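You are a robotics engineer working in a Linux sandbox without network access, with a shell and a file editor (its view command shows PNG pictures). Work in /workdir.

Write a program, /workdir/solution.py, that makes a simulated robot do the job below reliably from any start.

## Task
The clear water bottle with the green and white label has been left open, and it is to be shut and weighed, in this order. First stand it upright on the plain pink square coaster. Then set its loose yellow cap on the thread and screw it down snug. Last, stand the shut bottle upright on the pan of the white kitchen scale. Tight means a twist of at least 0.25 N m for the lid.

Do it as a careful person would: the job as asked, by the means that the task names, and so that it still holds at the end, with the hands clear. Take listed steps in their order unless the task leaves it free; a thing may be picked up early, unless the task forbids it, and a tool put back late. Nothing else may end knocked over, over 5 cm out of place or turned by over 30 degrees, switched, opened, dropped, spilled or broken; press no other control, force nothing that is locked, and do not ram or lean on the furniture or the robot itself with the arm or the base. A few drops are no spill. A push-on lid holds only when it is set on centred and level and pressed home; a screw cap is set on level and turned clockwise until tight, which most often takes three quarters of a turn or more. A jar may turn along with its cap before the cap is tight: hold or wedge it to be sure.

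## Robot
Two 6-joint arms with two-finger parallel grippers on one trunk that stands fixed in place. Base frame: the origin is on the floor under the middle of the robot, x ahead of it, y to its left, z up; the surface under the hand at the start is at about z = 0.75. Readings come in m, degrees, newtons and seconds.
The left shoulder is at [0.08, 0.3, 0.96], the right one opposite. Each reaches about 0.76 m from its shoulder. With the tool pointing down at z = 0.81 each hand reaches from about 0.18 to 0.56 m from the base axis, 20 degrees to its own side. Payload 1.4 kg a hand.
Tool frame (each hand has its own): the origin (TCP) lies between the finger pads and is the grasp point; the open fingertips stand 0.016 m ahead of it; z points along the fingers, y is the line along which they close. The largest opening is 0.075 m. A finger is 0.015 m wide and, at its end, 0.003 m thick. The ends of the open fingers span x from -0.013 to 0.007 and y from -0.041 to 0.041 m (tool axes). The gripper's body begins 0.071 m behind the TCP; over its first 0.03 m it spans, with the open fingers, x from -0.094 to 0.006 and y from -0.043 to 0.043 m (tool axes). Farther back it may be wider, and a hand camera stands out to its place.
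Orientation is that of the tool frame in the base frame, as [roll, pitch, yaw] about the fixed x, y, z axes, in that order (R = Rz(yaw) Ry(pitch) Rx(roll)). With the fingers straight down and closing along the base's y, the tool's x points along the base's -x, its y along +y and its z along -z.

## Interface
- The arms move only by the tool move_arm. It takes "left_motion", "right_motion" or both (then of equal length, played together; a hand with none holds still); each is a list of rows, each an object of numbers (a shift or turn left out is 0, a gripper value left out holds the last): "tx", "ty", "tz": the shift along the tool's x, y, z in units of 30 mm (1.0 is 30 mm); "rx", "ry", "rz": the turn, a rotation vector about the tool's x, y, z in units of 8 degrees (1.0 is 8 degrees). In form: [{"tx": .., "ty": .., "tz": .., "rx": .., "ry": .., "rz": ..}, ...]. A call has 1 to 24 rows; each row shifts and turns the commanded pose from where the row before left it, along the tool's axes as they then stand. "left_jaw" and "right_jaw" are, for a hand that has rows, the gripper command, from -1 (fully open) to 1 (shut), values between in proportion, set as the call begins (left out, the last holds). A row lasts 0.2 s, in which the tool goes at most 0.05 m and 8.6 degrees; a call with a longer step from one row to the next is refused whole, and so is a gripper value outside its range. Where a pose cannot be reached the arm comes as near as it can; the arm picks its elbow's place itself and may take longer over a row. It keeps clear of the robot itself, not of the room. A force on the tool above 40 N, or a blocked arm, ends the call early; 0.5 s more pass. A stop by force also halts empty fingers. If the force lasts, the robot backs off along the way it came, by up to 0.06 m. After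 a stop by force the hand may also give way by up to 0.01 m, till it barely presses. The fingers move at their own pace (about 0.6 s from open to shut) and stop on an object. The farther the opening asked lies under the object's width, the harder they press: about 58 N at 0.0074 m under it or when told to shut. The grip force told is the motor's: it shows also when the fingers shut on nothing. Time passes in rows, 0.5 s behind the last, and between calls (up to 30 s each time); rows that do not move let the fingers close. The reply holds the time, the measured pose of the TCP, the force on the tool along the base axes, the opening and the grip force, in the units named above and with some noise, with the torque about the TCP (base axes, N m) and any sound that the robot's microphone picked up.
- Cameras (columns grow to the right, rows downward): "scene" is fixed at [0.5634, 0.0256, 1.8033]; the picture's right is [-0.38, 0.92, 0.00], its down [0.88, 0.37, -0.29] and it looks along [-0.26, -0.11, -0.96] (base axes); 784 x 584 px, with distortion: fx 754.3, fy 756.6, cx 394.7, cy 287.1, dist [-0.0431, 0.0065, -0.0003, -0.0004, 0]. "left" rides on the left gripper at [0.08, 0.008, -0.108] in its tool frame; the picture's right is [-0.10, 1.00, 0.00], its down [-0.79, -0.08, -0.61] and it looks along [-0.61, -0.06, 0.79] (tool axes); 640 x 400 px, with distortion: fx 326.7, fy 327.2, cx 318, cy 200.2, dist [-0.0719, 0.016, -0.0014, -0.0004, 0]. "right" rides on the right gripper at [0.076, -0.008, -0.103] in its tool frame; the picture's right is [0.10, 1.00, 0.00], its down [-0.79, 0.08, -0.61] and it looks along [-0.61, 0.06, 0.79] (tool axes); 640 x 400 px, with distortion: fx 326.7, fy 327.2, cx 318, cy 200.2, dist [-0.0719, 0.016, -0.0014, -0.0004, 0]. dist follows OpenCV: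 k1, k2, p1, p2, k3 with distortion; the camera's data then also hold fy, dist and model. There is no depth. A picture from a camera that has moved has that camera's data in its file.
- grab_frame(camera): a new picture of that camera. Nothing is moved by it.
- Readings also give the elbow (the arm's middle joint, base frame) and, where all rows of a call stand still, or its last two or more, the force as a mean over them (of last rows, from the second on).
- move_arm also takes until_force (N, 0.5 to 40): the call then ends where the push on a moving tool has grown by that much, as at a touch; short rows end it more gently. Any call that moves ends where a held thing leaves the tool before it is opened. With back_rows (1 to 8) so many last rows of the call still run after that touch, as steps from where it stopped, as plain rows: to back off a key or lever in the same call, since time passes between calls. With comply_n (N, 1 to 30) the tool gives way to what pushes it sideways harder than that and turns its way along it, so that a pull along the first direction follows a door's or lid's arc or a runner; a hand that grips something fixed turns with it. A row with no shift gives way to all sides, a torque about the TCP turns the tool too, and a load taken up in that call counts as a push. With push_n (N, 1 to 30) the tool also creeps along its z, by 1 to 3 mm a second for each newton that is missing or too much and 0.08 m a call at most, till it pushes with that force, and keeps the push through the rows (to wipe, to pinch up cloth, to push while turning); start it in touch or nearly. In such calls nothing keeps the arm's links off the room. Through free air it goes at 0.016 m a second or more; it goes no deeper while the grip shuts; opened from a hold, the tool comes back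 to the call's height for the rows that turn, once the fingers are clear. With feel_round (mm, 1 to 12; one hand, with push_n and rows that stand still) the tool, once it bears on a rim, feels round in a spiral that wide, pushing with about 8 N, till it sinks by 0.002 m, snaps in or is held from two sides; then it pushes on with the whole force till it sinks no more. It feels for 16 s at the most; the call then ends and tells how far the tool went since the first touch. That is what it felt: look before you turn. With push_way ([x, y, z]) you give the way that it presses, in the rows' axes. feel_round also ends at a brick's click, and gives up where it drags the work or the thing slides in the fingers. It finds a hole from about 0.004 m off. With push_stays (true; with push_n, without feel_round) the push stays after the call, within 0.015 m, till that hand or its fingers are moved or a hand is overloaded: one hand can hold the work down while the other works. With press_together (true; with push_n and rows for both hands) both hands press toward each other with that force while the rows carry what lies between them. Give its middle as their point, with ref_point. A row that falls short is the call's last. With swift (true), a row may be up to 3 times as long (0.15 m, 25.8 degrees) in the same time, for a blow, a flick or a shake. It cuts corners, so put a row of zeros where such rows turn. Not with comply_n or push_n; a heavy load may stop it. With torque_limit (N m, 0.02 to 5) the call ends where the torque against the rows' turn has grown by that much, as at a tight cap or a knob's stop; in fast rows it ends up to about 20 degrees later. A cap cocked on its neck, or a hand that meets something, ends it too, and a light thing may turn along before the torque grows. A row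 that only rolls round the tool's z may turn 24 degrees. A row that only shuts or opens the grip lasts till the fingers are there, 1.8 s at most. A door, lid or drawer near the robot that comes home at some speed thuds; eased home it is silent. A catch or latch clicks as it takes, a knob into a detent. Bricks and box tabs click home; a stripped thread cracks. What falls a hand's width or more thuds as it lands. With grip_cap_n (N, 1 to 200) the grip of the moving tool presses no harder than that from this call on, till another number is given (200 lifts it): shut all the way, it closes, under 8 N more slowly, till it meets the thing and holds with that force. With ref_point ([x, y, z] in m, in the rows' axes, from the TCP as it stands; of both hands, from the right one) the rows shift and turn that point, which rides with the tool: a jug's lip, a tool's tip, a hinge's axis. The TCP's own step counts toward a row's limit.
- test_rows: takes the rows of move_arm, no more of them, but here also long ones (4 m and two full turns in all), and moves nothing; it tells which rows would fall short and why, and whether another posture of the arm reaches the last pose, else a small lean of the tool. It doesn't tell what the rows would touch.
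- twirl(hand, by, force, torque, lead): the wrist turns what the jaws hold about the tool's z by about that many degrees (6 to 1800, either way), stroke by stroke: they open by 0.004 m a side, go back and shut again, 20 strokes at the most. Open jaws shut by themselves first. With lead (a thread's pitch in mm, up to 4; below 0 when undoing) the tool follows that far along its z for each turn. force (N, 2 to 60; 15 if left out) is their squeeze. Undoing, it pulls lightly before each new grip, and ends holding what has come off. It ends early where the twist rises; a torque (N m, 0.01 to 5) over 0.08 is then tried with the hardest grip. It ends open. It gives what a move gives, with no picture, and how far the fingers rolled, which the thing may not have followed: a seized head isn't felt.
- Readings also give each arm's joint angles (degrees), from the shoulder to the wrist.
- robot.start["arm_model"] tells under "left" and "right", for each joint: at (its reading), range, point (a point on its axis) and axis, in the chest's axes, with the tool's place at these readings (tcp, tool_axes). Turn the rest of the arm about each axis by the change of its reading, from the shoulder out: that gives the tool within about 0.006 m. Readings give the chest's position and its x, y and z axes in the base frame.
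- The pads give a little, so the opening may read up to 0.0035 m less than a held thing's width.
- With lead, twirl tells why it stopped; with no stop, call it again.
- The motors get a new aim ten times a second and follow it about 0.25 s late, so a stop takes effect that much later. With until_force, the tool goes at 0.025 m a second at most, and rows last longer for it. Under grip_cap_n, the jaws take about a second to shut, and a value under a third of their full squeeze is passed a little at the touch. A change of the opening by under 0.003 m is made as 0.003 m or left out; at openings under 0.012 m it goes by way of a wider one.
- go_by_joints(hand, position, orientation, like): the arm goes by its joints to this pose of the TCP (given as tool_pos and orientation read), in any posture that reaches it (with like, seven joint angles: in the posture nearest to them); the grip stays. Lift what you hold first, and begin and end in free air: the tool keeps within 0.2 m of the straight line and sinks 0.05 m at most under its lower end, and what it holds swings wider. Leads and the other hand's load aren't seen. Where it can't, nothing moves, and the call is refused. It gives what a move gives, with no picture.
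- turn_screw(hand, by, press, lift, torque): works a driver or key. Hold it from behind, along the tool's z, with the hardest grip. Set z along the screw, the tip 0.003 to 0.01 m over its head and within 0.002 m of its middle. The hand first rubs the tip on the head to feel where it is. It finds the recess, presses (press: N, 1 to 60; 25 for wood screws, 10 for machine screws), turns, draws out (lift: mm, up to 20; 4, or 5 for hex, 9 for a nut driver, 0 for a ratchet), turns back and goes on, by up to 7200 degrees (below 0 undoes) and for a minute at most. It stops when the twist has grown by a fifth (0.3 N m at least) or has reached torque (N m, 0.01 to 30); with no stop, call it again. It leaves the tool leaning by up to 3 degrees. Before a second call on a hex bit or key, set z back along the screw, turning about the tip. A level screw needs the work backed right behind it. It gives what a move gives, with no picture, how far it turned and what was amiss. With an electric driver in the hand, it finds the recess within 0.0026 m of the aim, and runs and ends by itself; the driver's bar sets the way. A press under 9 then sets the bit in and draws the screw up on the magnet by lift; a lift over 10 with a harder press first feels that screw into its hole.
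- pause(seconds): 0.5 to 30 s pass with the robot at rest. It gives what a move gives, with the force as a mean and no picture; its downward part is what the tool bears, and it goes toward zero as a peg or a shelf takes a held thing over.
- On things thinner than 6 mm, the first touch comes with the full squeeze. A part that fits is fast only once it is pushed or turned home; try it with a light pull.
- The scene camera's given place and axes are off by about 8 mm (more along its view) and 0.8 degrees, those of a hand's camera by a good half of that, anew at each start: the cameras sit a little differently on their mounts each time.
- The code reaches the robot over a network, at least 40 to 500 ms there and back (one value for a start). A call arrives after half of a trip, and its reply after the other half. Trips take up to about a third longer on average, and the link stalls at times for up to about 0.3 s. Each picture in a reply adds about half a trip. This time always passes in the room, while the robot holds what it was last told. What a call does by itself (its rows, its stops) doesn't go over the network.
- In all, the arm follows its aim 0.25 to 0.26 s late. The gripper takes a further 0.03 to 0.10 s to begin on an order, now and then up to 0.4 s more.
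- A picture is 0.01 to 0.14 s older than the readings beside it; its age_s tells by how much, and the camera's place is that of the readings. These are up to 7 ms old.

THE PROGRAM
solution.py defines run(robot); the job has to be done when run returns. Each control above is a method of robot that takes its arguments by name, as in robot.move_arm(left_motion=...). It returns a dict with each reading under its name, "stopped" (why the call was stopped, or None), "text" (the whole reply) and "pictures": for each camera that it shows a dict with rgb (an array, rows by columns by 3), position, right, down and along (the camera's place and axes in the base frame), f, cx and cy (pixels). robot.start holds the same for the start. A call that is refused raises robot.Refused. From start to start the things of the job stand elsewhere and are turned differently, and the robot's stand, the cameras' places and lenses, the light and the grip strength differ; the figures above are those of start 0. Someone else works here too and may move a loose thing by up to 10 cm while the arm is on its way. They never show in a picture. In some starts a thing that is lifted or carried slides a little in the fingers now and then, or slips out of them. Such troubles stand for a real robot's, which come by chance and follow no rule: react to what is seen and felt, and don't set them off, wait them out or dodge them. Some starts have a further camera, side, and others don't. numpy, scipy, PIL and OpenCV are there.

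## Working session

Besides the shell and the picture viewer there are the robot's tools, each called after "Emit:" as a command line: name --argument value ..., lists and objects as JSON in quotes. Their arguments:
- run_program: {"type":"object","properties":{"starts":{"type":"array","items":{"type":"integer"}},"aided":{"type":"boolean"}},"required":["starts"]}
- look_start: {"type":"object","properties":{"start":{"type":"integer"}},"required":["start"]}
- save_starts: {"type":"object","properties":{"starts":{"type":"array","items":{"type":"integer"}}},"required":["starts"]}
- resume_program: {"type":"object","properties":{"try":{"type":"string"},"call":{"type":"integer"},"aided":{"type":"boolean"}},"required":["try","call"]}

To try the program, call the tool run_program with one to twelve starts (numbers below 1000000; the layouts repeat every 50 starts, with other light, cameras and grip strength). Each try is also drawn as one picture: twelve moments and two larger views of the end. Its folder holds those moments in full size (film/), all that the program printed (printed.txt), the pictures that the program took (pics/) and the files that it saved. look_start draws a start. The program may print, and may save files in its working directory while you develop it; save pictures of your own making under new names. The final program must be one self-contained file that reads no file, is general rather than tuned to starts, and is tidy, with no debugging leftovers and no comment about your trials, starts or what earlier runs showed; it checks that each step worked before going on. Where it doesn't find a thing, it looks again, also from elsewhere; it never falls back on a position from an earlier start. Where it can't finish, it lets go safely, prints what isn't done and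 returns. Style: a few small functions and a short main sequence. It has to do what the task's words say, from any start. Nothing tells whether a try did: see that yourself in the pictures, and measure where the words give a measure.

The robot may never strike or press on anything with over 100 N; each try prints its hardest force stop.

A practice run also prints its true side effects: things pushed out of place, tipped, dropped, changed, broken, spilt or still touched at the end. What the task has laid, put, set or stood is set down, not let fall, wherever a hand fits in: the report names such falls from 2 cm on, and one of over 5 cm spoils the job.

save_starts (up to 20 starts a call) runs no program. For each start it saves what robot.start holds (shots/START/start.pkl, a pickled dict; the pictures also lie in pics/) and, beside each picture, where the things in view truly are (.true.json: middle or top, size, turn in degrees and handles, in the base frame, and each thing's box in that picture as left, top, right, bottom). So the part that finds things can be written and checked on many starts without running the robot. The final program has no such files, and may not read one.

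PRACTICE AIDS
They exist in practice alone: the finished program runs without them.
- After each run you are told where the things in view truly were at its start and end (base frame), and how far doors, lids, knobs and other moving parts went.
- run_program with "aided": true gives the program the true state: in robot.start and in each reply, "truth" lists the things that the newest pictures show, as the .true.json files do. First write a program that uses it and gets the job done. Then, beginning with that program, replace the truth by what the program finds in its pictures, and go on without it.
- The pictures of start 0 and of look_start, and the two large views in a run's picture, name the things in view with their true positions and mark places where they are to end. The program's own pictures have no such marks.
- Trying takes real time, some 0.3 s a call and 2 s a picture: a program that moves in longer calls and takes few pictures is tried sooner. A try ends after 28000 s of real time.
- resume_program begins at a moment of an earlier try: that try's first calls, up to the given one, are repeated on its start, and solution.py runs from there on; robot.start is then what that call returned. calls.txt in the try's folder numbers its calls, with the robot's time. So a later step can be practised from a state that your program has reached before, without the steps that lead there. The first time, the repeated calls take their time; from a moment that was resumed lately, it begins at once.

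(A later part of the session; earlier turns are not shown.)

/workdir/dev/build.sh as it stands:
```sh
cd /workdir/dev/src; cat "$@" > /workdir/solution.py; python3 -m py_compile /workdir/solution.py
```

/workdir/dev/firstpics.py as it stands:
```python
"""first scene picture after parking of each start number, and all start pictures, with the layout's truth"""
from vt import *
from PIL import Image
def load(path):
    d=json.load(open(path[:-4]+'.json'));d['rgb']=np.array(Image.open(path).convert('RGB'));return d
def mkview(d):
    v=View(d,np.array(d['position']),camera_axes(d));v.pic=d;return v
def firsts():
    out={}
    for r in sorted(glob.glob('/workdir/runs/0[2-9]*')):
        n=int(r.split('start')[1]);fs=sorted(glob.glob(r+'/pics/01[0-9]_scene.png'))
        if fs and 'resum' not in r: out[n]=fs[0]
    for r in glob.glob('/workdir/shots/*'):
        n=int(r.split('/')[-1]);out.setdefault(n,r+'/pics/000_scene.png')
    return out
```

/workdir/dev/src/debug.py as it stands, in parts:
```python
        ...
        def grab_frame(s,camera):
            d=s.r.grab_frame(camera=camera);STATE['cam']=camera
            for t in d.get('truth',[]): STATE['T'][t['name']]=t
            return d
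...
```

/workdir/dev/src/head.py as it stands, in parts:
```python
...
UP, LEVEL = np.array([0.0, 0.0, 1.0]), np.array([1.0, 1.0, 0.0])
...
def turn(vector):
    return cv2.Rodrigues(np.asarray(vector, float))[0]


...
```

View /tmp/m.png

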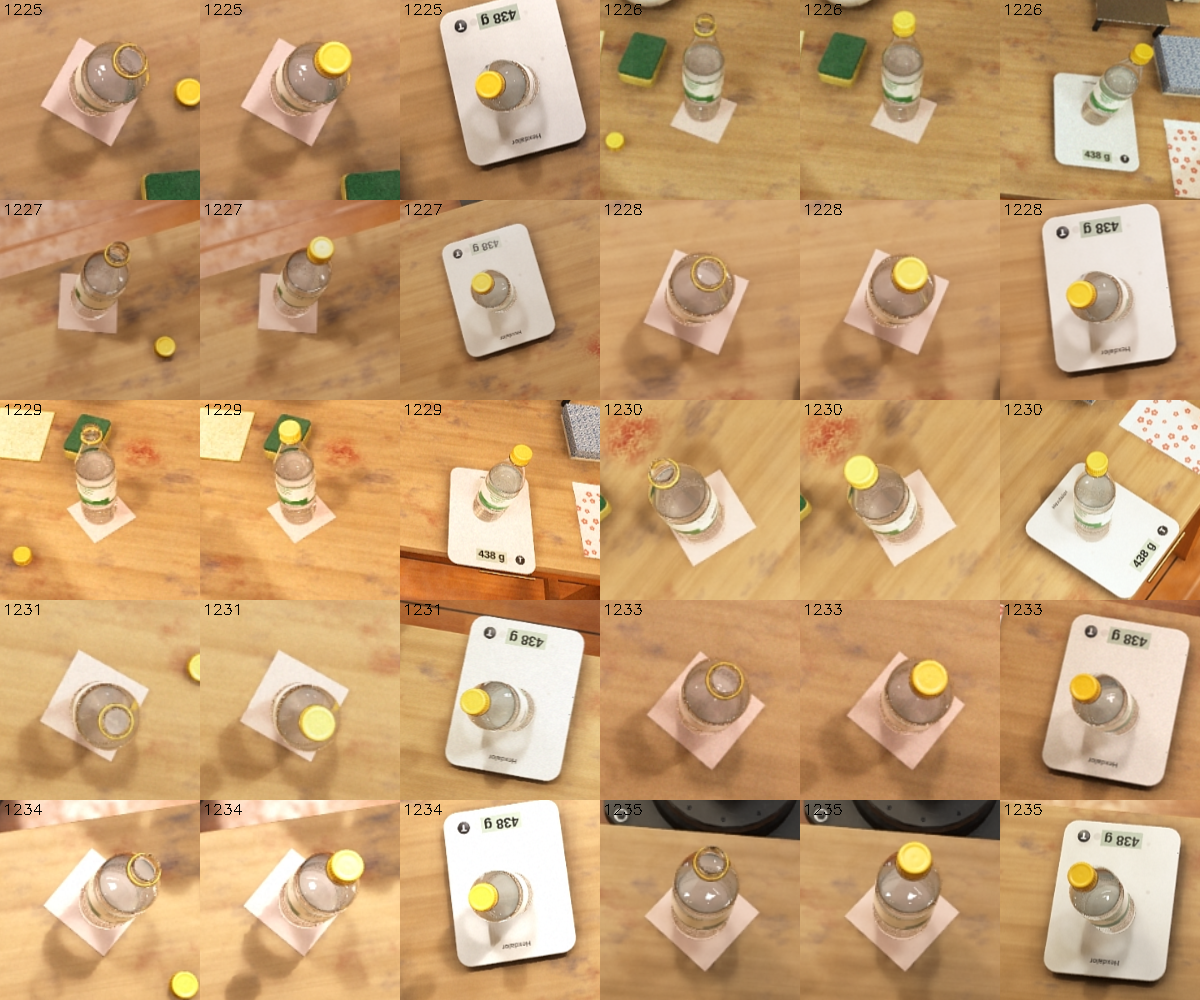

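Emit:
run_program --starts '[1236,1237,1238,1239,1241,1242,1243,1245,1248,1249]'

```text
start 1236: the program ran to its end; ended at 374 s after 216 calls; force stops 0; side effects: none; picture: runs/055_start1236/film.png
truly, at the start (base frame, m): water bottle middle [0.664, -0.02, 0.856], turned -18.0 degrees; pink pulp coaster middle [0.462, 0.136, 0.751], turned -81.0 degrees; kitchen scale pan top [0.448, -0.21, 0.768], turned -90.0 degrees; kitchen scale tare button middle [0.344, -0.265, 0.769], slid to -0.0 (shut 0.0, open 0.002); lid middle [0.43, 0.26, 0.756], turned -90.0 degrees; kitchen scale middle [0.43, -0.21, 0.759], turned -90.0 degrees; pink cards in an open sleeve middle [0.37, -0.5, 0.751], turned -90.0 degrees; rough cream art board middle [0.605, 0.31, 0.751], turned -88.0 degrees; sponge middle [0.6, 0.165, 0.766]; blank art board middle [0.61, 0.46, 0.751], turned -92.0 degrees; blue wave gift box lid middle [0.59, -0.54, 0.779], turned -88.0 degrees; blue wave gift box middle [0.59, -0.54, 0.77], turned -88.0 degrees; blank art board middle [0.61, 0.61, 0.751], turned -87.0 degrees; dish of rice paste middle [0.78, 0.34, 0.761], turned -90.0 degrees; rinsing bowl middle [0.78, 0.18, 0.784], turned -90.0 degrees; indigo pigment pad middle [0.79, 0.48, 0.759], turned -90.0 degrees
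truly, at the end (base frame, m): water bottle middle [0.448, -0.209, 0.874], turned 7.0 degrees; pink pulp coaster middle [0.462, 0.136, 0.751], turned -81.0 degrees; kitchen scale pan top [0.448, -0.21, 0.768], turned -90.0 degrees; pink cards in an open sleeve middle [0.37, -0.5, 0.751], turned -90.0 degrees; lid middle [0.448, -0.209, 0.978], turned 6.0 degrees; kitchen scale tare button middle [0.344, -0.265, 0.769], slid to -0.0 (shut 0.0, open 0.002); blue wave gift box lid middle [0.59, -0.54, 0.779], turned -88.0 degrees; blue wave gift box middle [0.59, -0.54, 0.77], turned -88.0 degrees; kitchen scale middle [0.43, -0.21, 0.759], turned -90.0 degrees
truly, parts that move: kitchen scale tare button slides from 0 (shut) to 2 (open) mm: -0 at the start, -0 to -0 on the way, -0 at the end; water mister trigger turns from 0 (shut) to 20 (open) degrees: -0 at the start, -0 to -0 on the way, -0 at the end; sealer arm turns from -28 (shut) to 0 (open) degrees: -28 at the start, -28 to -28 on the way, -28 at the end

start 1237: the program ran to its end; ended at 391 s after 210 calls; force stops 0; side effects: none; picture: runs/055_start1237/film.png
truly, at the start (base frame, m): water bottle middle [0.457, 0.095, 0.856], turned -154.0 degrees; pink pulp coaster middle [0.332, 0.196, 0.751], turned 30.0 degrees; kitchen scale pan top [0.448, -0.075, 0.768], turned -90.0 degrees; lid middle [0.43, 0.395, 0.756], turned -90.0 degrees; pink cards in an open sleeve middle [0.37, -0.45, 0.751], turned -90.0 degrees; kitchen scale tare button middle [0.344, -0.13, 0.769], slid to -0.0 (shut 0.0, open 0.002); sponge middle [0.6, 0.215, 0.766]; rough cream art board middle [0.605, 0.36, 0.751], turned -88.0 degrees; kitchen scale middle [0.43, -0.075, 0.759],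 turned -90.0 degrees; blue wave gift box lid middle [0.59, -0.49, 0.779], turned -88.0 degrees; blue wave gift box middle [0.59, -0.49, 0.77], turned -88.0 degrees; blank art board middle [0.61, 0.51, 0.751], turned -92.0 degrees; rinsing bowl middle [0.78, 0.23, 0.784], turned -90.0 degrees; dish of rice paste middle [0.78, 0.39, 0.761], turned -90.0 degrees; blank art board middle [0.61, 0.66, 0.751], turned -87.0 degrees
truly, at the end (base frame, m): water bottle middle [0.442, -0.074, 0.874], turned -159.0 degrees; pink pulp coaster middle [0.332, 0.196, 0.751], turned 31.0 degrees; pink cards in an open sleeve middle [0.37, -0.45, 0.751], turned -90.0 degrees; blue wave gift box lid middle [0.59, -0.49, 0.779], turned -88.0 degrees; blue wave gift box middle [0.59, -0.49, 0.77], turned -88.0 degrees
truly, parts that move: kitchen scale tare button slides from 0 (shut) to 2 (open) mm: -0 at the start, -0 to -0 on the way, -0 at the end; middle bench drawer slides from 0 (shut) to 360 (open) mm: 0 at the start, 0 to 0 on the way, 0 at the end

start 1238: the program ran to its end; ended at 477 s after 263 calls; force stops 0; side effects: none; picture: runs/055_start1238/film.png
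truly, at the start (base frame, m): water bottle middle [0.456, 0.006, 0.856], turned 127.0 degrees; pink pulp coaster middle [0.518, 0.148, 0.751], turned -146.0 degrees; kitchen scale pan top [0.498, -0.21, 0.768], turned -90.0 degrees; kitchen scale tare button middle [0.394, -0.265, 0.769], slid to -0.0 (shut 0.0, open 0.002); lid middle [0.48, 0.26, 0.756], turned -90.0 degrees; kitchen scale middle [0.48, -0.21, 0.759], turned -90.0 degrees; pink cards in an open sleeve middle [0.42, -0.5, 0.751], turned -90.0 degrees; rough cream art board middle [0.655, 0.31, 0.751], turned -88.0 degrees; sponge middle [0.65, 0.165, 0.766]; blank art board middle [0.66, 0.46, 0.751], turned -92.0 degrees; blue wave gift box lid middle [0.64, -0.54, 0.779], turned -88.0 degrees; blue wave gift box middle [0.64, -0.54, 0.77], turned -88.0 degrees; blank art board middle [0.66, 0.61, 0.751], turned -87.0 degrees
truly, at the end (base frame, m): water bottle middle [0.491, -0.227, 0.874], turned 96.0 degrees; pink pulp coaster middle [0.52, 0.147, 0.751], turned -146.0 degrees; kitchen scale pan top [0.498, -0.21, 0.768], turned -90.0 degrees; pink cards in an open sleeve middle [0.42, -0.5, 0.751], turned -90.0 degrees; lid middle [0.491, -0.227, 0.978], turned -33.0 degrees; kitchen scale tare button middle [0.394, -0.265, 0.769], slid to -0.0 (shut 0.0, open 0.002); blue wave gift box lid middle [0.64, -0.54, 0.779], turned -88.0 degrees
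truly, parts that move: kitchen scale tare button slides from 0 (shut) to 2 (open) mm: -0 at the start, -0 to -0 on the way, -0 at the end; middle bench drawer slides from 0 (shut) to 360 (open) mm: 0 at the start, 0 to 0 on the way, 0 at the end
Trouble: the right arm was stopped: stopped in row 8 (right hand): the held thing left the tool; the commanded pose is now the measured one
Trouble: the right arm was stopped: stopped in row 7 (right hand): the held thing left the tool; the commanded pose is now the measured one

start 1239: the program ran to its end; ended at 378 s after 213 calls; force stops 0; side effects: none; picture: runs/055_start1239/film.png
truly, at the start (base frame, m): water bottle middle [0.51, 0.08, 0.856], turned 100.0 degrees; pink pulp coaster middle [0.505, 0.197, 0.751], turned -141.0 degrees; kitchen scale pan top [0.548, -0.098, 0.768], turned -90.0 degrees; kitchen scale tare button middle [0.444, -0.153, 0.769], slid to -0.0 (shut 0.0, open 0.002); lid middle [0.53, 0.372, 0.756], turned -90.0 degrees; pink cards in an open sleeve middle [0.47, -0.45, 0.751], turned -90.0 degrees; kitchen scale middle [0.53, -0.098, 0.759], turned -90.0 degrees; right bench drawer middle [0.578, -0.264, 0.63], slid to 0.0 (shut 0.0, open 0.36); middle bench drawer middle [0.578, 0.351, 0.63], slid to 0.0 (shut 0.0, open 0.36); sponge middle [0.7, 0.215, 0.766]; rough cream art board middle [0.705, 0.36, 0.751], turned -88.0 degrees; blue wave gift box lid middle [0.69, -0.49, 0.779], turned -88.0 degrees; blue wave gift box middle [0.69, -0.49, 0.77], turned -88.0 degrees; blank art board middle [0.71, 0.51, 0.751], turned -92.0 degrees
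truly, at the end (base frame, m): water bottle middle [0.546, -0.099, 0.874], turned 79.0 degrees; pink pulp coaster middle [0.504, 0.198, 0.751], turned -143.0 degrees; kitchen scale pan top [0.548, -0.098, 0.768], turned -90.0 degrees; pink cards in an open sleeve middle [0.47, -0.45, 0.751], turned -90.0 degrees
truly, parts that move: kitchen scale tare button slides from 0 (shut) to 2 (open) mm: -0 at the start, -0 to -0 on the way, -0 at the end; right bench drawer slides from 0 (shut) to 360 (open) mm: 0 at the start, 0 to 0 on the way, 0 at the end; middle bench drawer slides from 0 (shut) to 360 (open) mm: 0 at the start, 0 to 0 on the way, 0 at the end

start 1241: the program ran to its end; ended at 470 s after 273 calls; force stops 0; side effects: none; picture: runs/055_start1241/film.png
truly, at the start (base frame, m): water bottle middle [0.615, -0.029, 0.856], turned 12.0 degrees; pink pulp coaster middle [0.42, 0.142, 0.751], turned -108.0 degrees; kitchen scale pan top [0.463, -0.2, 0.768], turned -90.0 degrees; kitchen scale tare button middle [0.359, -0.255, 0.769], slid to -0.0 (shut 0.0, open 0.002); lid middle [0.445, 0.27, 0.756], turned -90.0 degrees; kitchen scale middle [0.445, -0.2, 0.759], turned -90.0 degrees; pink cards in an open sleeve middle [0.42, -0.45, 0.751], turned -90.0 degrees; sponge middle [0.65, 0.215, 0.766]; rough cream art board middle [0.655, 0.36, 0.751], turned -88.0 degrees; blue wave gift box lid middle [0.64, -0.49, 0.779], turned -88.0 degrees; blue wave gift box middle [0.64, -0.49, 0.77], turned -88.0 degrees; blank art board middle [0.66, 0.51, 0.751], turned -92.0 degrees
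truly, at the end (base frame, m): water bottle middle [0.465, -0.205, 0.874], turned 23.0 degrees; pink pulp coaster middle [0.42, 0.142, 0.751], turned -109.0 degrees; kitchen scale pan top [0.463, -0.2, 0.768], turned -90.0 degrees; pink cards in an open sleeve middle [0.42, -0.45, 0.751], turned -90.0 degrees; lid middle [0.465, -0.205, 0.978], turned -3.0 degrees; kitchen scale tare button middle [0.359, -0.255, 0.769], slid to -0.0 (shut 0.0, open 0.002); kitchen scale middle [0.445, -0.2, 0.759], turned -90.0 degrees
truly, parts that move: kitchen scale tare button slides from 0 (shut) to 2 (open) mm: -0 at the start, -0 to -0 on the way, -0 at the end; middle bench drawer slides from 0 (shut) to 360 (open) mm: 0 at the start, 0 to 0 on the way, 0 at the end
Trouble: the right arm was stopped: stopped in row 13 (right hand): the held thing left the tool; the commanded pose is now the measured one
Trouble: the right arm was stopped: stopped in row 7 (right hand): the held thing left the tool; the commanded pose is now the measured one

start 1242: the program ran to its end; ended at 357 s after 226 calls; force stops 0; side effects: none; picture: runs/055_start1242/film.png
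truly, at the start (base frame, m): water bottle middle [0.725, -0.018, 0.856], turned -59.0 degrees; pink pulp coaster middle [0.478, 0.119, 0.751], turned 106.0 degrees; kitchen scale pan top [0.548, -0.186, 0.768], turned -90.0 degrees; kitchen scale tare button middle [0.444, -0.241, 0.769], slid to -0.0 (shut 0.0, open 0.002); lid middle [0.53, 0.284, 0.756], turned -90.0 degrees; kitchen scale middle [0.53, -0.186, 0.759], turned -90.0 degrees; pink cards in an open sleeve middle [0.47, -0.55, 0.751], turned -90.0 degrees; middle bench drawer middle [0.578, 0.251, 0.63], slid to 0.0 (shut 0.0, open 0.36); right bench drawer middle [0.578, -0.364, 0.63], slid to 0.0 (shut 0.0, open 0.36); rough cream art board middle [0.705, 0.26, 0.751], turned -88.0 degrees; blank art board middle [0.71, 0.41, 0.751], turned -92.0 degrees; sponge middle [0.7, 0.115, 0.766]; blue wave gift box lid middle [0.69, -0.59, 0.779], turned -88.0 degrees; blank art board middle [0.71, 0.56, 0.751], turned -87.0 degrees; blue wave gift box middle [0.69, -0.59, 0.77], turned -88.0 degrees
truly, at the end (base frame, m): water bottle middle [0.536, -0.185, 0.874], turned -69.0 degrees; pink pulp coaster middle [0.478, 0.119, 0.751], turned 107.0 degrees; kitchen scale pan top [0.548, -0.186, 0.768], turned -90.0 degrees; pink cards in an open sleeve middle [0.47, -0.55, 0.751], turned -90.0 degrees; kitchen scale tare button middle [0.444, -0.241, 0.769], slid to -0.0 (shut 0.0, open 0.002); lid middle [0.536, -0.185, 0.978], turned -26.0 degrees
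truly, parts that move: kitchen scale tare button slides from 0 (shut) to 2 (open) mm: -0 at the start, -0 to -0 on the way, -0 at the end; middle bench drawer slides from 0 (shut) to 360 (open) mm: 0 at the start, 0 to 0 on the way, 0 at the end; right bench drawer slides from 0 (shut) to 360 (open) mm: 0 at the start, 0 to 0 on the way, 0 at the end; water mister trigger turns from 0 (shut) to 20 (open) degrees: -0 at the start, -0 to -0 on the way, -0 at the end

start 1243: the program ran to its end; ended at 523 s after 272 calls; force stops 0; side effects: none; picture: runs/055_start1243/film.png
truly, at the start (base frame, m): water bottle middle [0.574, -0.006, 0.856], turned 167.0 degrees; pink pulp coaster middle [0.455, 0.113, 0.751], turned -159.0 degrees; kitchen scale pan top [0.548, -0.144, 0.768], turned -90.0 degrees; kitchen scale tare button middle [0.444, -0.199, 0.769], slid to -0.0 (shut 0.0, open 0.002); lid middle [0.53, 0.326, 0.756], turned -90.0 degrees; kitchen scale middle [0.53, -0.144, 0.759], turned -90.0 degrees; pink cards in an open sleeve middle [0.47, -0.5, 0.751], turned -90.0 degrees; middle bench drawer middle [0.578, 0.301, 0.63], slid to 0.0 (shut 0.0, open 0.36); right bench drawer middle [0.578, -0.314, 0.63], slid to 0.0 (shut 0.0, open 0.36); rough cream art board middle [0.705, 0.31, 0.751], turned -88.0 degrees; sponge middle [0.7, 0.165, 0.766]; blank art board middle [0.71, 0.46, 0.751], turned -92.0 degrees; blue wave gift box lid middle [0.69, -0.54, 0.779], turned -88.0 degrees; blue wave gift box middle [0.69, -0.54, 0.77], turned -88.0 degrees
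truly, at the end (base frame, m): water bottle middle [0.557, -0.132, 0.874], turned 154.0 degrees; pink pulp coaster middle [0.456, 0.112, 0.751], turned -158.0 degrees; kitchen scale pan top [0.548, -0.144, 0.768], turned -90.0 degrees; pink cards in an open sleeve middle [0.47, -0.5, 0.751], turned -90.0 degrees
truly, parts that move: kitchen scale tare button slides from 0 (shut) to 2 (open) mm: -0 at the start, -0 to -0 on the way, -0 at the end; middle bench drawer slides from 0 (shut) to 360 (open) mm: 0 at the start, 0 to 0 on the way, 0 at the end; right bench drawer slides from 0 (shut) to 360 (open) mm: 0 at the start, 0 to 0 on the way, 0 at the end
Trouble: the right arm was stopped: stopped in row 7 (right hand): the held thing left the tool; the commanded pose is now the measured one

start 1245: the program ran to its end; ended at 521 s after 286 calls; force stops 1, the hardest at 67 N; side effects: bottle tipped; bottle was dropped, not set down; picture: runs/055_start1245/film.png
truly, at the start (base frame, m): water bottle middle [0.589, -0.043, 0.856], turned -70.0 degrees; pink pulp coaster middle [0.391, 0.148, 0.751], turned 71.0 degrees; kitchen scale pan top [0.448, -0.226, 0.768], turned -90.0 degrees; kitchen scale tare button middle [0.344, -0.281, 0.769], slid to -0.0 (shut 0.0, open 0.002); lid middle [0.43, 0.244, 0.756], turned -90.0 degrees; kitchen scale middle [0.43, -0.226, 0.759], turned -90.0 degrees; rough cream art board middle [0.605, 0.26, 0.751], turned -88.0 degrees; middle bench drawer middle [0.478, 0.251, 0.63], slid to 0.0 (shut 0.0, open 0.36); right bench drawer middle [0.478, -0.364, 0.63], slid to 0.0 (shut 0.0, open 0.36); blank art board middle [0.61, 0.41, 0.751], turned -92.0 degrees; pink cards in an open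 sleeve middle [0.37, -0.55, 0.751], turned -90.0 degrees; sponge middle [0.6, 0.115, 0.766]; blue wave gift box lid middle [0.59, -0.59, 0.779], turned -88.0 degrees; blank art board middle [0.61, 0.56, 0.751], turned -87.0 degrees; blue wave gift box middle [0.59, -0.59, 0.77], turned -88.0 degrees; dish of rice paste middle [0.78, 0.29, 0.761], turned -90.0 degrees
truly, at the end (base frame, m): water bottle middle [0.452, -0.026, 0.782], turned 148.0 degrees; pink pulp coaster middle [0.391, 0.148, 0.751], turned 71.0 degrees; kitchen scale pan top [0.448, -0.226, 0.768], turned -90.0 degrees; pink cards in an open sleeve middle [0.37, -0.55, 0.751], turned -90.0 degrees; kitchen scale tare button middle [0.344, -0.281, 0.769], slid to -0.0 (shut 0.0, open 0.002); blue wave gift box lid middle [0.59, -0.59, 0.779], turned -88.0 degrees; kitchen scale middle [0.43, -0.226, 0.759], turned -90.0 degrees; blue wave gift box middle [0.59, -0.59, 0.77], turned -88.0 degrees
truly, parts that move: kitchen scale tare button slides from 0 (shut) to 2 (open) mm: -0 at the start, -0 to -0 on the way, -0 at the end; middle bench drawer slides from 0 (shut) to 360 (open) mm: 0 at the start, 0 to 0 on the way, 0 at the end; right bench drawer slides from 0 (shut) to 360 (open) mm: 0 at the start, 0 to 0 on the way, 0 at the end; water mister trigger turns from 0 (shut) to 20 (open) degrees: -0 at the start, -0 to -0 on the way, -0 at the end
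Trouble: the right arm was stopped: stopped in row 10 (right hand): the force on the tool passed its limit at 67 N (the readings are from after the stop); the commanded pose is now the measured one
Trouble: the bottle is not where it was expected
Trouble: no posture reaches both the bottle and its place
Trouble: no posture reaches both the bottle and its place
Trouble: no posture reaches both the bottle and its place
Trouble: no posture reaches both the bottle and its place
Trouble: no posture reaches both the bottle and its place
Trouble: no posture reaches both the bottle and its place
Trouble: no posture reaches both the bottle and its place
Trouble: no posture reaches both the bottle and its place
Not done: stand the bottle on the scale

start 1248: the program ran to its end; ended at 402 s after 209 calls; force stops 0; side effects: none; picture: runs/055_start1248/film.png
truly, at the start (base frame, m): water bottle middle [0.579, 0.057, 0.856], turned 54.0 degrees; pink pulp coaster middle [0.585, 0.172, 0.751], turned 89.0 degrees; kitchen scale pan top [0.548, -0.149, 0.768], turned -90.0 degrees; kitchen scale tare button middle [0.444, -0.204, 0.769], slid to -0.0 (shut 0.0, open 0.002); lid middle [0.53, 0.321, 0.756], turned -90.0 degrees; kitchen scale middle [0.53, -0.149, 0.759], turned -90.0 degrees; pink cards in an open sleeve middle [0.47, -0.5, 0.751], turned -90.0 degrees; right bench drawer middle [0.578, -0.314, 0.63], slid to 0.0 (shut 0.0, open 0.36); middle bench drawer middle [0.578, 0.301, 0.63], slid to 0.0 (shut 0.0, open 0.36); rough cream art board middle [0.705, 0.31, 0.751], turned -88.0 degrees; sponge middle [0.7, 0.165, 0.766]; blank art board middle [0.71, 0.46, 0.751], turned -92.0 degrees; blue wave gift box lid middle [0.69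, -0.54, 0.779], turned -88.0 degrees; blue wave gift box middle [0.69, -0.54, 0.77], turned -88.0 degrees
truly, at the end (base frame, m): water bottle middle [0.549, -0.143, 0.874], turned 36.0 degrees; pink pulp coaster middle [0.585, 0.172, 0.751], turned 88.0 degrees; kitchen scale pan top [0.548, -0.149, 0.768], turned -90.0 degrees; pink cards in an open sleeve middle [0.47, -0.5, 0.751], turned -90.0 degrees; kitchen scale tare button middle [0.444, -0.204, 0.769], slid to -0.0 (shut 0.0, open 0.002); lid middle [0.549, -0.143, 0.978], turned -34.0 degrees
truly, parts that move: kitchen scale tare button slides from 0 (shut) to 2 (open) mm: -0 at the start, -0 to -0 on the way, -0 at the end; right bench drawer slides from 0 (shut) to 360 (open) mm: 0 at the start, 0 to 0 on the way, 0 at the end; middle bench drawer slides from 0 (shut) to 360 (open) mm: 0 at the start, 0 to 0 on the way, 0 at the end

start 1249: the program ran to its end; ended at 374 s after 214 calls; force stops 0; side effects: none; picture: runs/055_start1249/film.png
truly, at the start (base frame, m): water bottle middle [0.401, 0.042, 0.856], turned 117.0 degrees; pink pulp coaster middle [0.334, 0.235, 0.751], turned 137.0 degrees; kitchen scale pan top [0.448, -0.133, 0.768], turned -90.0 degrees; lid middle [0.43, 0.337, 0.756], turned -90.0 degrees; kitchen scale tare button middle [0.344, -0.188, 0.769], slid to -0.0 (shut 0.0, open 0.002); kitchen scale middle [0.43, -0.133, 0.759], turned -90.0 degrees; pink cards in an open sleeve middle [0.37, -0.5, 0.751], turned -90.0 degrees; rough cream art board middle [0.605, 0.31, 0.751], turned -88.0 degrees; right bench drawer middle [0.478, -0.314, 0.63], slid to 0.0 (shut 0.0, open 0.36); middle bench drawer middle [0.478, 0.301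, 0.63], slid to 0.0 (shut 0.0, open 0.36); sponge middle [0.6, 0.165, 0.766]; blank art board middle [0.61, 0.46, 0.751], turned -92.0 degrees; blue wave gift box lid middle [0.59, -0.54, 0.779], turned -88.0 degrees; blue wave gift box middle [0.59, -0.54, 0.77], turned -88.0 degrees; blank art board middle [0.61, 0.61, 0.751], turned -87.0 degrees; dish of rice paste middle [0.78, 0.34, 0.761], turned -90.0 degrees
truly, at the end (base frame, m): water bottle middle [0.444, -0.128, 0.874], turned 110.0 degrees; pink pulp coaster middle [0.334, 0.235, 0.751], turned 138.0 degrees; kitchen scale pan top [0.448, -0.133, 0.768], turned -90.0 degrees; pink cards in an open sleeve middle [0.37, -0.5, 0.751], turned -90.0 degrees; blue wave gift box lid middle [0.59, -0.54, 0.779], turned -88.0 degrees; lid middle [0.444, -0.128, 0.978], turned -18.0 degrees; kitchen scale tare button middle [0.344, -0.188, 0.769], slid to -0.0 (shut 0.0, open 0.002); blue wave gift box middle [0.59, -0.54, 0.77], turned -88.0 degrees
truly, parts that move: kitchen scale tare button slides from 0 (shut) to 2 (open) mm: -0 at the start, -0 to -0 on the way, -0 at the end; right bench drawer slides from 0 (shut) to 360 (open) mm: 0 at the start, 0 to 0 on the way, 0 at the end; middle bench drawer slides from 0 (shut) to 360 (open) mm: 0 at the start, 0 to 0 on the way, 0 at the end
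```

```bash
cd /workdir; cmp solution.py dev/old/solution_run050.py && echo same; cd runs/055_start1245; ls film | tr '\n' ' '; echo; sed -n 178,225p calls.txt | tr '\n' ';'; echo; ls pics/*.png | sed 's/pics.//' | sort -n | tail -48 | tr '\n' ' '
```

```text
same
00_0s.png 01_44s.png 02_77s.png 03_112s.png 04_183s.png 05_286s.png 06_343s.png 07_412s.png 08_447s.png 09_472s.png 10_496s.png 11_521s.png 
178 333.8 s move_arm;179 334.4 s grab_frame;180 337.6 s move_arm;181 338.3 s grab_frame;182 341.3 s move_arm;183 341.9 s grab_frame;184 343.1 s grab_frame;185 347.8 s move_arm;186 349.1 s move_arm;187 350.4 s move_arm;188 351.4 s go_by_joints;189 353.5 s move_arm;190 355.0 s move_arm;191 356.2 s move_arm;192 358.5 s move_arm;193 360.6 s move_arm;194 361.9 s move_arm;195 363.6 s move_arm;196 368.5 s move_arm;197 369.5 s go_by_joints;198 369.9 s grab_frame;199 371.1 s grab_frame;200 378.8 s move_arm;201 379.4 s grab_frame;202 381.6 s move_arm;203 385.5 s move_arm;204 386.6 s go_by_joints;205 387.9 s move_arm;206 389.1 s move_arm;207 390.2 s go_by_joints;208 390.6 s grab_frame;209 394.7 s move_arm;210 395.3 s grab_frame;211 398.8 s move_arm;212 399.9 s go_by_joints;213 403.8 s move_arm;214 404.4 s grab_frame;215 408.0 s move_arm;216 409.0 s go_by_joints;217 412.2 s move_arm;218 412.9 s grab_frame;219 415.6 s move_arm;220 416.6 s go_by_joints;221 419.9 s move_arm;222 420.5 s grab_frame;223 423.1 s move_arm;224 424.2 s go_by_joints;225 428.2 s move_arm;
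111_left.png 112_right.png 114_left.png 115_right.png 119_right.png 121_right.png 123_right.png 126_left.png 128_left.png 139_left.png 142_left.png 153_left.png 164_left.png 167_left.png 178_left.png 195_scene.png 196_scene.png 198_right.png 201_right.png 206_right.png 208_right.png 210_right.png 212_right.png 214_right.png 217_right.png 218_scene.png 233_scene.png 234_scene.png 236_left.png 243_scene.png 245_right.png 249_left.png 254_right.png 258_left.png 268_scene.png 269_scene.png 276_scene.png 277_scene.png 284_scene.png 285_scene.png 292_scene.png 293_scene.png 300_scene.png 301_scene.png 308_scene.png 309_scene.png 316_scene.png 317_scene.png 
```

View /workdir/runs/055_start1245/film.png

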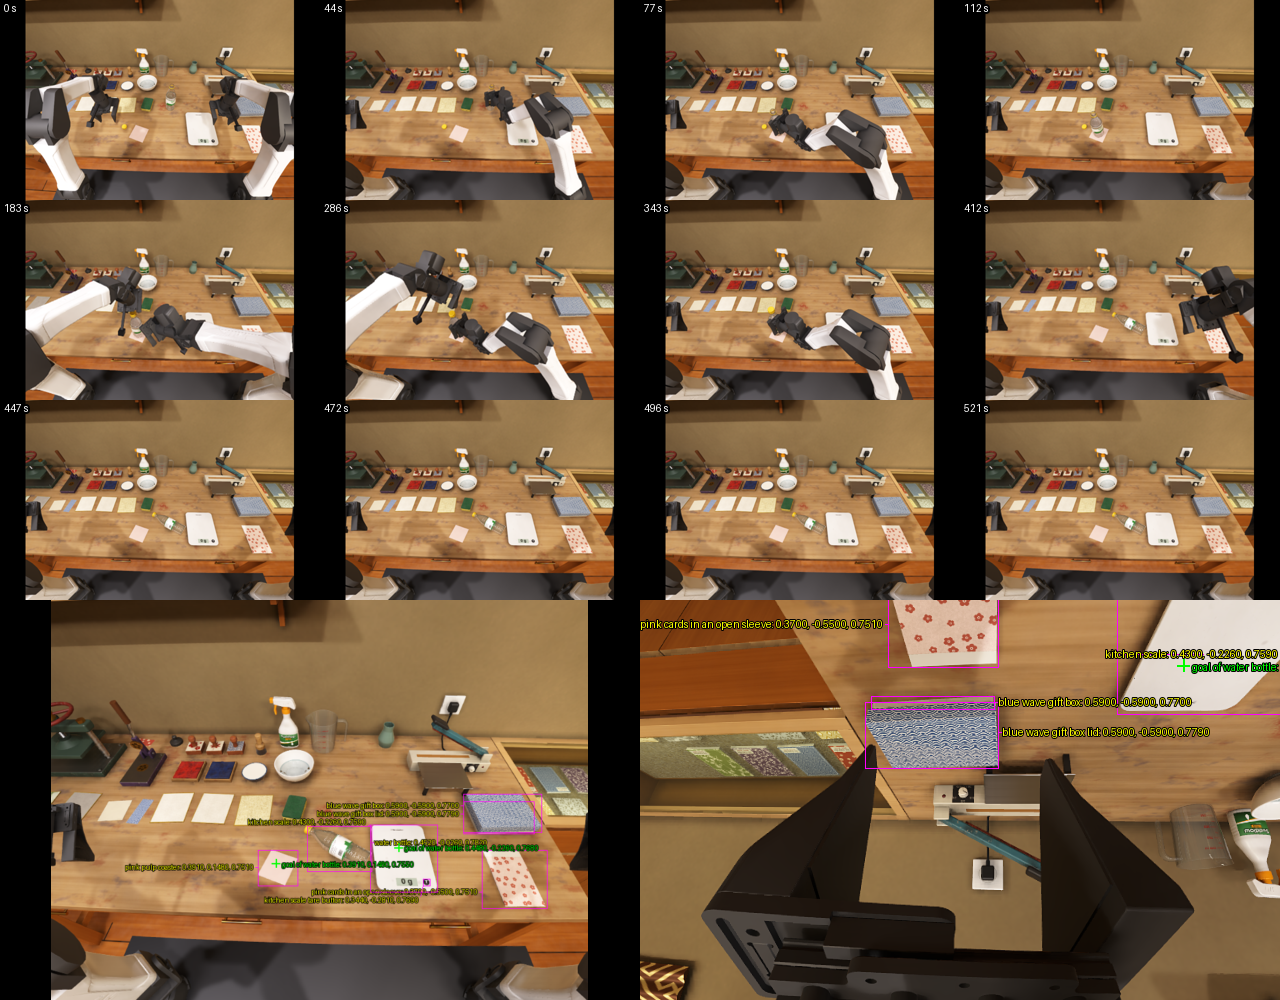

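```bash
cd /workdir; cat > solution.py <<'E'
def run(robot):
    print("\n".join(l for l in robot.start["text"].splitlines() if not l.startswith(("left", "chest", "head"))))
    for c in ("right", "scene"):
        robot.grab_frame(camera=c)
    r = robot.pause(seconds=1)
    print({k: r[k] for k in r if k.startswith("right_")})
E
```

```text
(no output)
```

Emit:
resume_program --try "055_start1245" --call 185

```text
start 1245: the program ran to its end; ended at 351 s after 3 calls; force stops 1, the hardest at 67 N; side effects: bottle tipped; bottle was dropped, not set down; picture: runs/056_start1245/film.png
truly, at the start (base frame, m): water bottle middle [0.589, -0.043, 0.856], turned -70.0 degrees; pink pulp coaster middle [0.391, 0.148, 0.751], turned 71.0 degrees; kitchen scale pan top [0.448, -0.226, 0.768], turned -90.0 degrees; kitchen scale tare button middle [0.344, -0.281, 0.769], slid to -0.0 (shut 0.0, open 0.002); lid middle [0.43, 0.244, 0.756], turned -90.0 degrees; kitchen scale middle [0.43, -0.226, 0.759], turned -90.0 degrees; rough cream art board middle [0.605, 0.26, 0.751], turned -88.0 degrees; middle bench drawer middle [0.478, 0.251, 0.63], slid to 0.0 (shut 0.0, open 0.36); right bench drawer middle [0.478, -0.364, 0.63], slid to 0.0 (shut 0.0, open 0.36); blank art board middle [0.61, 0.41, 0.751], turned -92.0 degrees; pink cards in an open sleeve middle [0.37, -0.55, 0.751], turned -90.0 degrees; sponge middle [0.6, 0.115, 0.766]; blue wave gift box lid middle [0.59, -0.59, 0.779], turned -88.0 degrees; blank art board middle [0.61, 0.56, 0.751], turned -87.0 degrees; blue wave gift box middle [0.59, -0.59, 0.77], turned -88.0 degrees; dish of rice paste middle [0.78, 0.29, 0.761], turned -90.0 degrees
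truly, at the end (base frame, m): water bottle middle [0.452, -0.026, 0.782], turned 148.0 degrees; pink pulp coaster middle [0.391, 0.148, 0.751], turned 71.0 degrees; kitchen scale pan top [0.448, -0.226, 0.768], turned -90.0 degrees; lid middle [0.507, 0.062, 0.782], turned 148.0 degrees; sponge middle [0.6, 0.115, 0.766]; rough cream art board middle [0.605, 0.26, 0.751], turned -88.0 degrees; middle bench drawer middle [0.478, 0.251, 0.63], slid to 0.0 (shut 0.0, open 0.36); kitchen scale middle [0.43, -0.226, 0.759], turned -90.0 degrees; blank art board middle [0.61, 0.41, 0.751], turned -92.0 degrees; rinsing bowl middle [0.78, 0.13, 0.784], turned -90.0 degrees; kitchen scale tare button middle [0.344, -0.281, 0.769], slid to -0.0 (shut 0.0, open 0.002); dish of rice paste middle [0.78, 0.29, 0.761], turned -90.0 degrees
truly, parts that move: kitchen scale tare button slides from 0 (shut) to 2 (open) mm: -0 at the start, -0 to -0 on the way, -0 at the end; middle bench drawer slides from 0 (shut) to 360 (open) mm: 0 at the start, 0 to 0 on the way, 0 at the end; right bench drawer slides from 0 (shut) to 360 (open) mm: 0 at the start, 0 to 0 on the way, 0 at the end
time_s: 347.8
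right_tool_pos: [0.402, 0.1234, 0.882]
right_orientation: [175.5, 73.7, -131.7]
right_wrist_force: [-1.3, -1.7, 1.2]
right_torque: [-0.07, 0.01, -0.03]
right_finger_gap: 0.0722
right_finger_force: 0.1
right_joint angles: [50.2, 32.5, 0.0, 120.7, -46.9, 87.4, 0.6]
right_elbow: [0.163, -0.1761, 1.1829]
right joints allow a turn about the tool's z of: [110.0, -120.0]
heard: thud, thud
stops so far: 1, the hardest at 67 N
stopped in row 10 (right hand): the force on the tool passed its limit at 67 N (the readings are from after the stop); the commanded pose is now the measured one
{'right_tool_pos': [0.402, 0.1235, 0.8821], 'right_orientation': [175.5, 73.8, -131.8], 'right_wrist_force': [-0.2, -1.2, 1.2], 'right_mean force': [-0.89, -1.05, 1.36], 'right_torque': [-0.07, 0.03, 0.09], 'right_finger_gap': 0.0713, 'right_finger_force': 0.0, 'right_joint angles': [50.3, 32.5, 0.0, 120.7, -47.0, 87.5, 0.6], 'right_elbow': [0.163, -0.1761, 1.1829]}
```

```bash
cd /workdir; cp dev/old/solution_run050.py solution.py; ls runs/056_start1245/pics; python3 -c "
from PIL import Image
import glob
R='runs/055_start1245/pics/'
fs=[R+'214_right.png',R+'217_right.png']+glob.glob('runs/056_start1245/pics/*right.png')[:1]+glob.glob('runs/056_start1245/pics/*scene.png')[:1]
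W=Image.new('RGB',(1024,640))
for i,f in enumerate(fs):
    im=Image.open(f)
    im=im.crop((260,260,580,460)).resize((512,320),3) if 'scene' in f else im.rotate(180).resize((512,320),3)
    W.paste(im,(512*(i%2),320*(i//2)))
W.save('/tmp/v.png')"
```

```text
222_right.json
222_right.png
223_scene.json
223_scene.png
```

View /tmp/v.png

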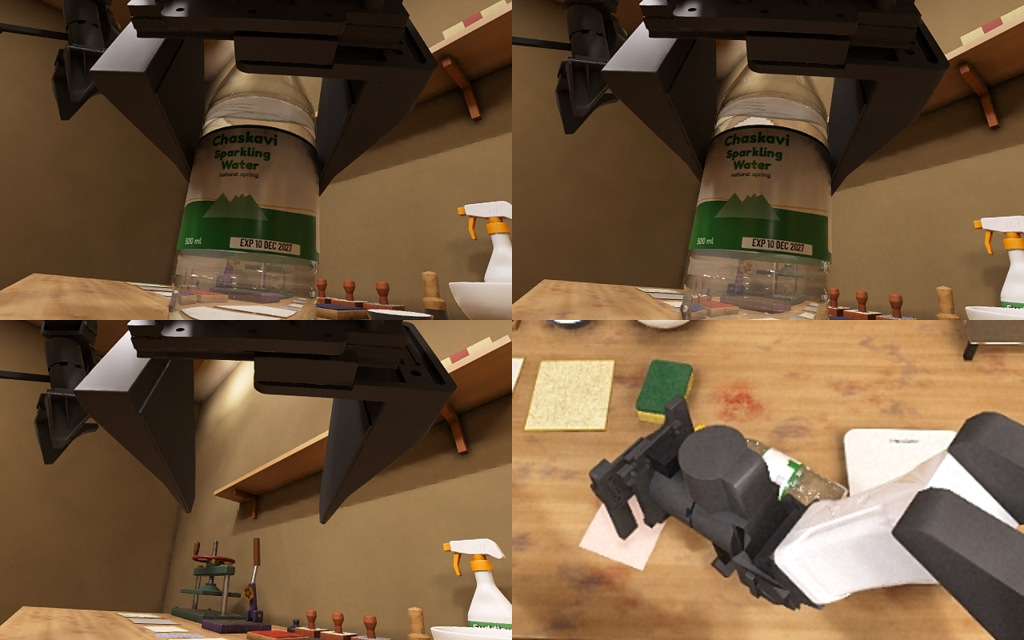

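```bash
cd /workdir/dev; cat > src/replay.py <<'E'


def run(robot):
    robot.start["pictures"] = {s: robot.grab_frame(camera=s)["pictures"][s] for s in ("left", "right")}
    r = robot.pause(seconds=0.5)
    p = np.array(r["right_tool_pos"]); R = Rotation.from_euler("xyz", r["right_orientation"], degrees=True).as_matrix()
    print("before", p, r["right_orientation"], r["right_finger_gap"], r["right_finger_force"], r["right_wrist_force"])
    shares = np.diff(np.r_[0, 0.5 - 0.5 * np.cos(np.pi * np.arange(1, 25) / 24)])
    rows = []
    for s in shares:
        spin = R.T @ (np.radians(-12) * s * UP)
        rows.append(dict(zip(("tx", "ty", "tz", "rx", "ry", "rz"), np.r_[(s * 0.11 * np.array([0.15, -0.99, 0])) @ R / 0.03, np.degrees(spin) / 8].tolist())))
        R = R @ turn(spin)
    r = robot.move_arm(right_motion=rows)
    print("\n".join(l for l in r["text"].splitlines() if not l.startswith(("left", "chest", "head", "right_j", "right_e", "right j"))))
    robot.grab_frame(camera="right")
E
bash build.sh head.py replay.py
```

```text
(no output)
```

Emit:
resume_program --try "055_start1245" --call 184

```text
start 1245: the program ran to its end; ended at 350 s after 5 calls; force stops 0; side effects: bottle/cap is still touched; picture: runs/057_start1245/film.png
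truly, at the start (base frame, m): water bottle middle [0.589, -0.043, 0.856], turned -70.0 degrees; pink pulp coaster middle [0.391, 0.148, 0.751], turned 71.0 degrees; kitchen scale pan top [0.448, -0.226, 0.768], turned -90.0 degrees; kitchen scale tare button middle [0.344, -0.281, 0.769], slid to -0.0 (shut 0.0, open 0.002); lid middle [0.43, 0.244, 0.756], turned -90.0 degrees; kitchen scale middle [0.43, -0.226, 0.759], turned -90.0 degrees; rough cream art board middle [0.605, 0.26, 0.751], turned -88.0 degrees; middle bench drawer middle [0.478, 0.251, 0.63], slid to 0.0 (shut 0.0, open 0.36); right bench drawer middle [0.478, -0.364, 0.63], slid to 0.0 (shut 0.0, open 0.36); blank art board middle [0.61, 0.41, 0.751], turned -92.0 degrees; pink cards in an open sleeve middle [0.37, -0.55, 0.751], turned -90.0 degrees; sponge middle [0.6, 0.115, 0.766]; blue wave gift box lid middle [0.59, -0.59, 0.779], turned -88.0 degrees; blank art board middle [0.61, 0.56, 0.751], turned -87.0 degrees; blue wave gift box middle [0.59, -0.59, 0.77], turned -88.0 degrees; dish of rice paste middle [0.78, 0.29, 0.761], turned -90.0 degrees
truly, at the end (base frame, m): water bottle middle [0.385, 0.128, 0.86], turned -59.0 degrees; pink pulp coaster middle [0.391, 0.148, 0.751], turned 71.0 degrees; kitchen scale pan top [0.448, -0.226, 0.768], turned -90.0 degrees; lid middle [0.389, 0.121, 0.963], turned 0.0 degrees; sponge middle [0.6, 0.115, 0.766]; rough cream art board middle [0.605, 0.26, 0.751], turned -88.0 degrees; middle bench drawer middle [0.478, 0.251, 0.63], slid to 0.0 (shut 0.0, open 0.36); kitchen scale middle [0.43, -0.226, 0.759], turned -90.0 degrees; blank art board middle [0.61, 0.41, 0.751], turned -92.0 degrees; rinsing bowl middle [0.78, 0.13,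 0.784], turned -90.0 degrees; kitchen scale tare button middle [0.344, -0.281, 0.769], slid to -0.0 (shut 0.0, open 0.002); dish of rice paste middle [0.78, 0.29, 0.761], turned -90.0 degrees
truly, parts that move: kitchen scale tare button slides from 0 (shut) to 2 (open) mm: -0 at the start, -0 to -0 on the way, -0 at the end; middle bench drawer slides from 0 (shut) to 360 (open) mm: 0 at the start, 0 to 0 on the way, 0 at the end; right bench drawer slides from 0 (shut) to 360 (open) mm: 0 at the start, 0 to 0 on the way, 0 at the end
before [0.4036 0.1475 0.879 ] [178.3, 73.9, -128.0] 0.0598 48.5 [-0.5, 0.3, -7.4]
time_s: 349.4
right_tool_pos: [0.4194, 0.118, 0.9275]
right_orientation: [176.5, 83.0, -133.8]
right_wrist_force: [-0.5, 1.1, 0.6]
right_torque: [-0.02, 0.0, 0.0]
right_finger_gap: 0.053
right_finger_force: 0.2
stopped in row 12 (right hand): the held thing left the tool; the commanded pose is now the measured one
```

```bash
cd /workdir; cp dev/old/solution_run050.py solution.py
```

```text
(no output)
```

```bash
cmp /workdir/solution.py /workdir/dev/old/solution_run050.py && echo same; wc -l /workdir/solution.py; cd /workdir; ls; cat dev/oncoaster.py
```

```text
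same
941 /workdir/solution.py
__pycache__
dev
pics
runs
shots
solution.py
start0
summ.py
"""crops about the true coaster in the scene pictures just before and just after the capping, and about the pan at the end"""
from firstpics import *
ims=[]
for r in sorted(glob.glob(f'/workdir/runs/{sys.argv[1]}_*')):
    n=int(r.split('start')[1]);T=start_truth(n%50)
    fs=sorted(glob.glob(r+'/pics/*_scene.png'),key=lambda f:int(f.split('/')[-1].split('_')[0]))
    k=int(np.argmax(np.diff([int(f.split('/')[-1].split('_')[0]) for f in fs])))
    for f,c in ((fs[k],T['pink pulp coaster']['centre']),(fs[k+1],T['pink pulp coaster']['centre']),(fs[-1],T['kitchen scale pan']['top'])):
        v=mkview(load(f));y=v.project@(np.array(c)+[0,0,.05]-v.position);u=y[:2]/y[2];z=1.0 if f is fs[-1] else 1.3
        o=cv2.warpAffine(v.pic['rgb'][...,::-1],np.array([[z,0,100-z*u[0]],[0,z,100-z*u[1]]]),(200,200))
        cv2.putText(o,str(n),(2,14),0,.5,(0,0,0),1);ims.append(o)
sheet(ims,6)
```

```bash
cd /workdir/dev && python3 oncoaster.py 055; cd /workdir; for d in runs/055_*; do echo "== $d"; tail -n 6 $d/printed.txt; done
```

```text
== runs/055_start1236
== runs/055_start1237
== runs/055_start1238
Trouble: the right arm was stopped: stopped in row 8 (right hand): the held thing left the tool; the commanded pose is now the measured one
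Trouble: the right arm was stopped: stopped in row 7 (right hand): the held thing left the tool; the commanded pose is now the measured one
== runs/055_start1239
== runs/055_start1241
Trouble: the right arm was stopped: stopped in row 13 (right hand): the held thing left the tool; the commanded pose is now the measured one
Trouble: the right arm was stopped: stopped in row 7 (right hand): the held thing left the tool; the commanded pose is now the measured one
== runs/055_start1242
== runs/055_start1243
Trouble: the right arm was stopped: stopped in row 7 (right hand): the held thing left the tool; the commanded pose is now the measured one
== runs/055_start1245
Trouble: no posture reaches both the bottle and its place
Trouble: no posture reaches both the bottle and its place
Trouble: no posture reaches both the bottle and its place
Trouble: no posture reaches both the bottle and its place
Trouble: no posture reaches both the bottle and its place
Not done: stand the bottle on the scale
== runs/055_start1248
== runs/055_start1249
```

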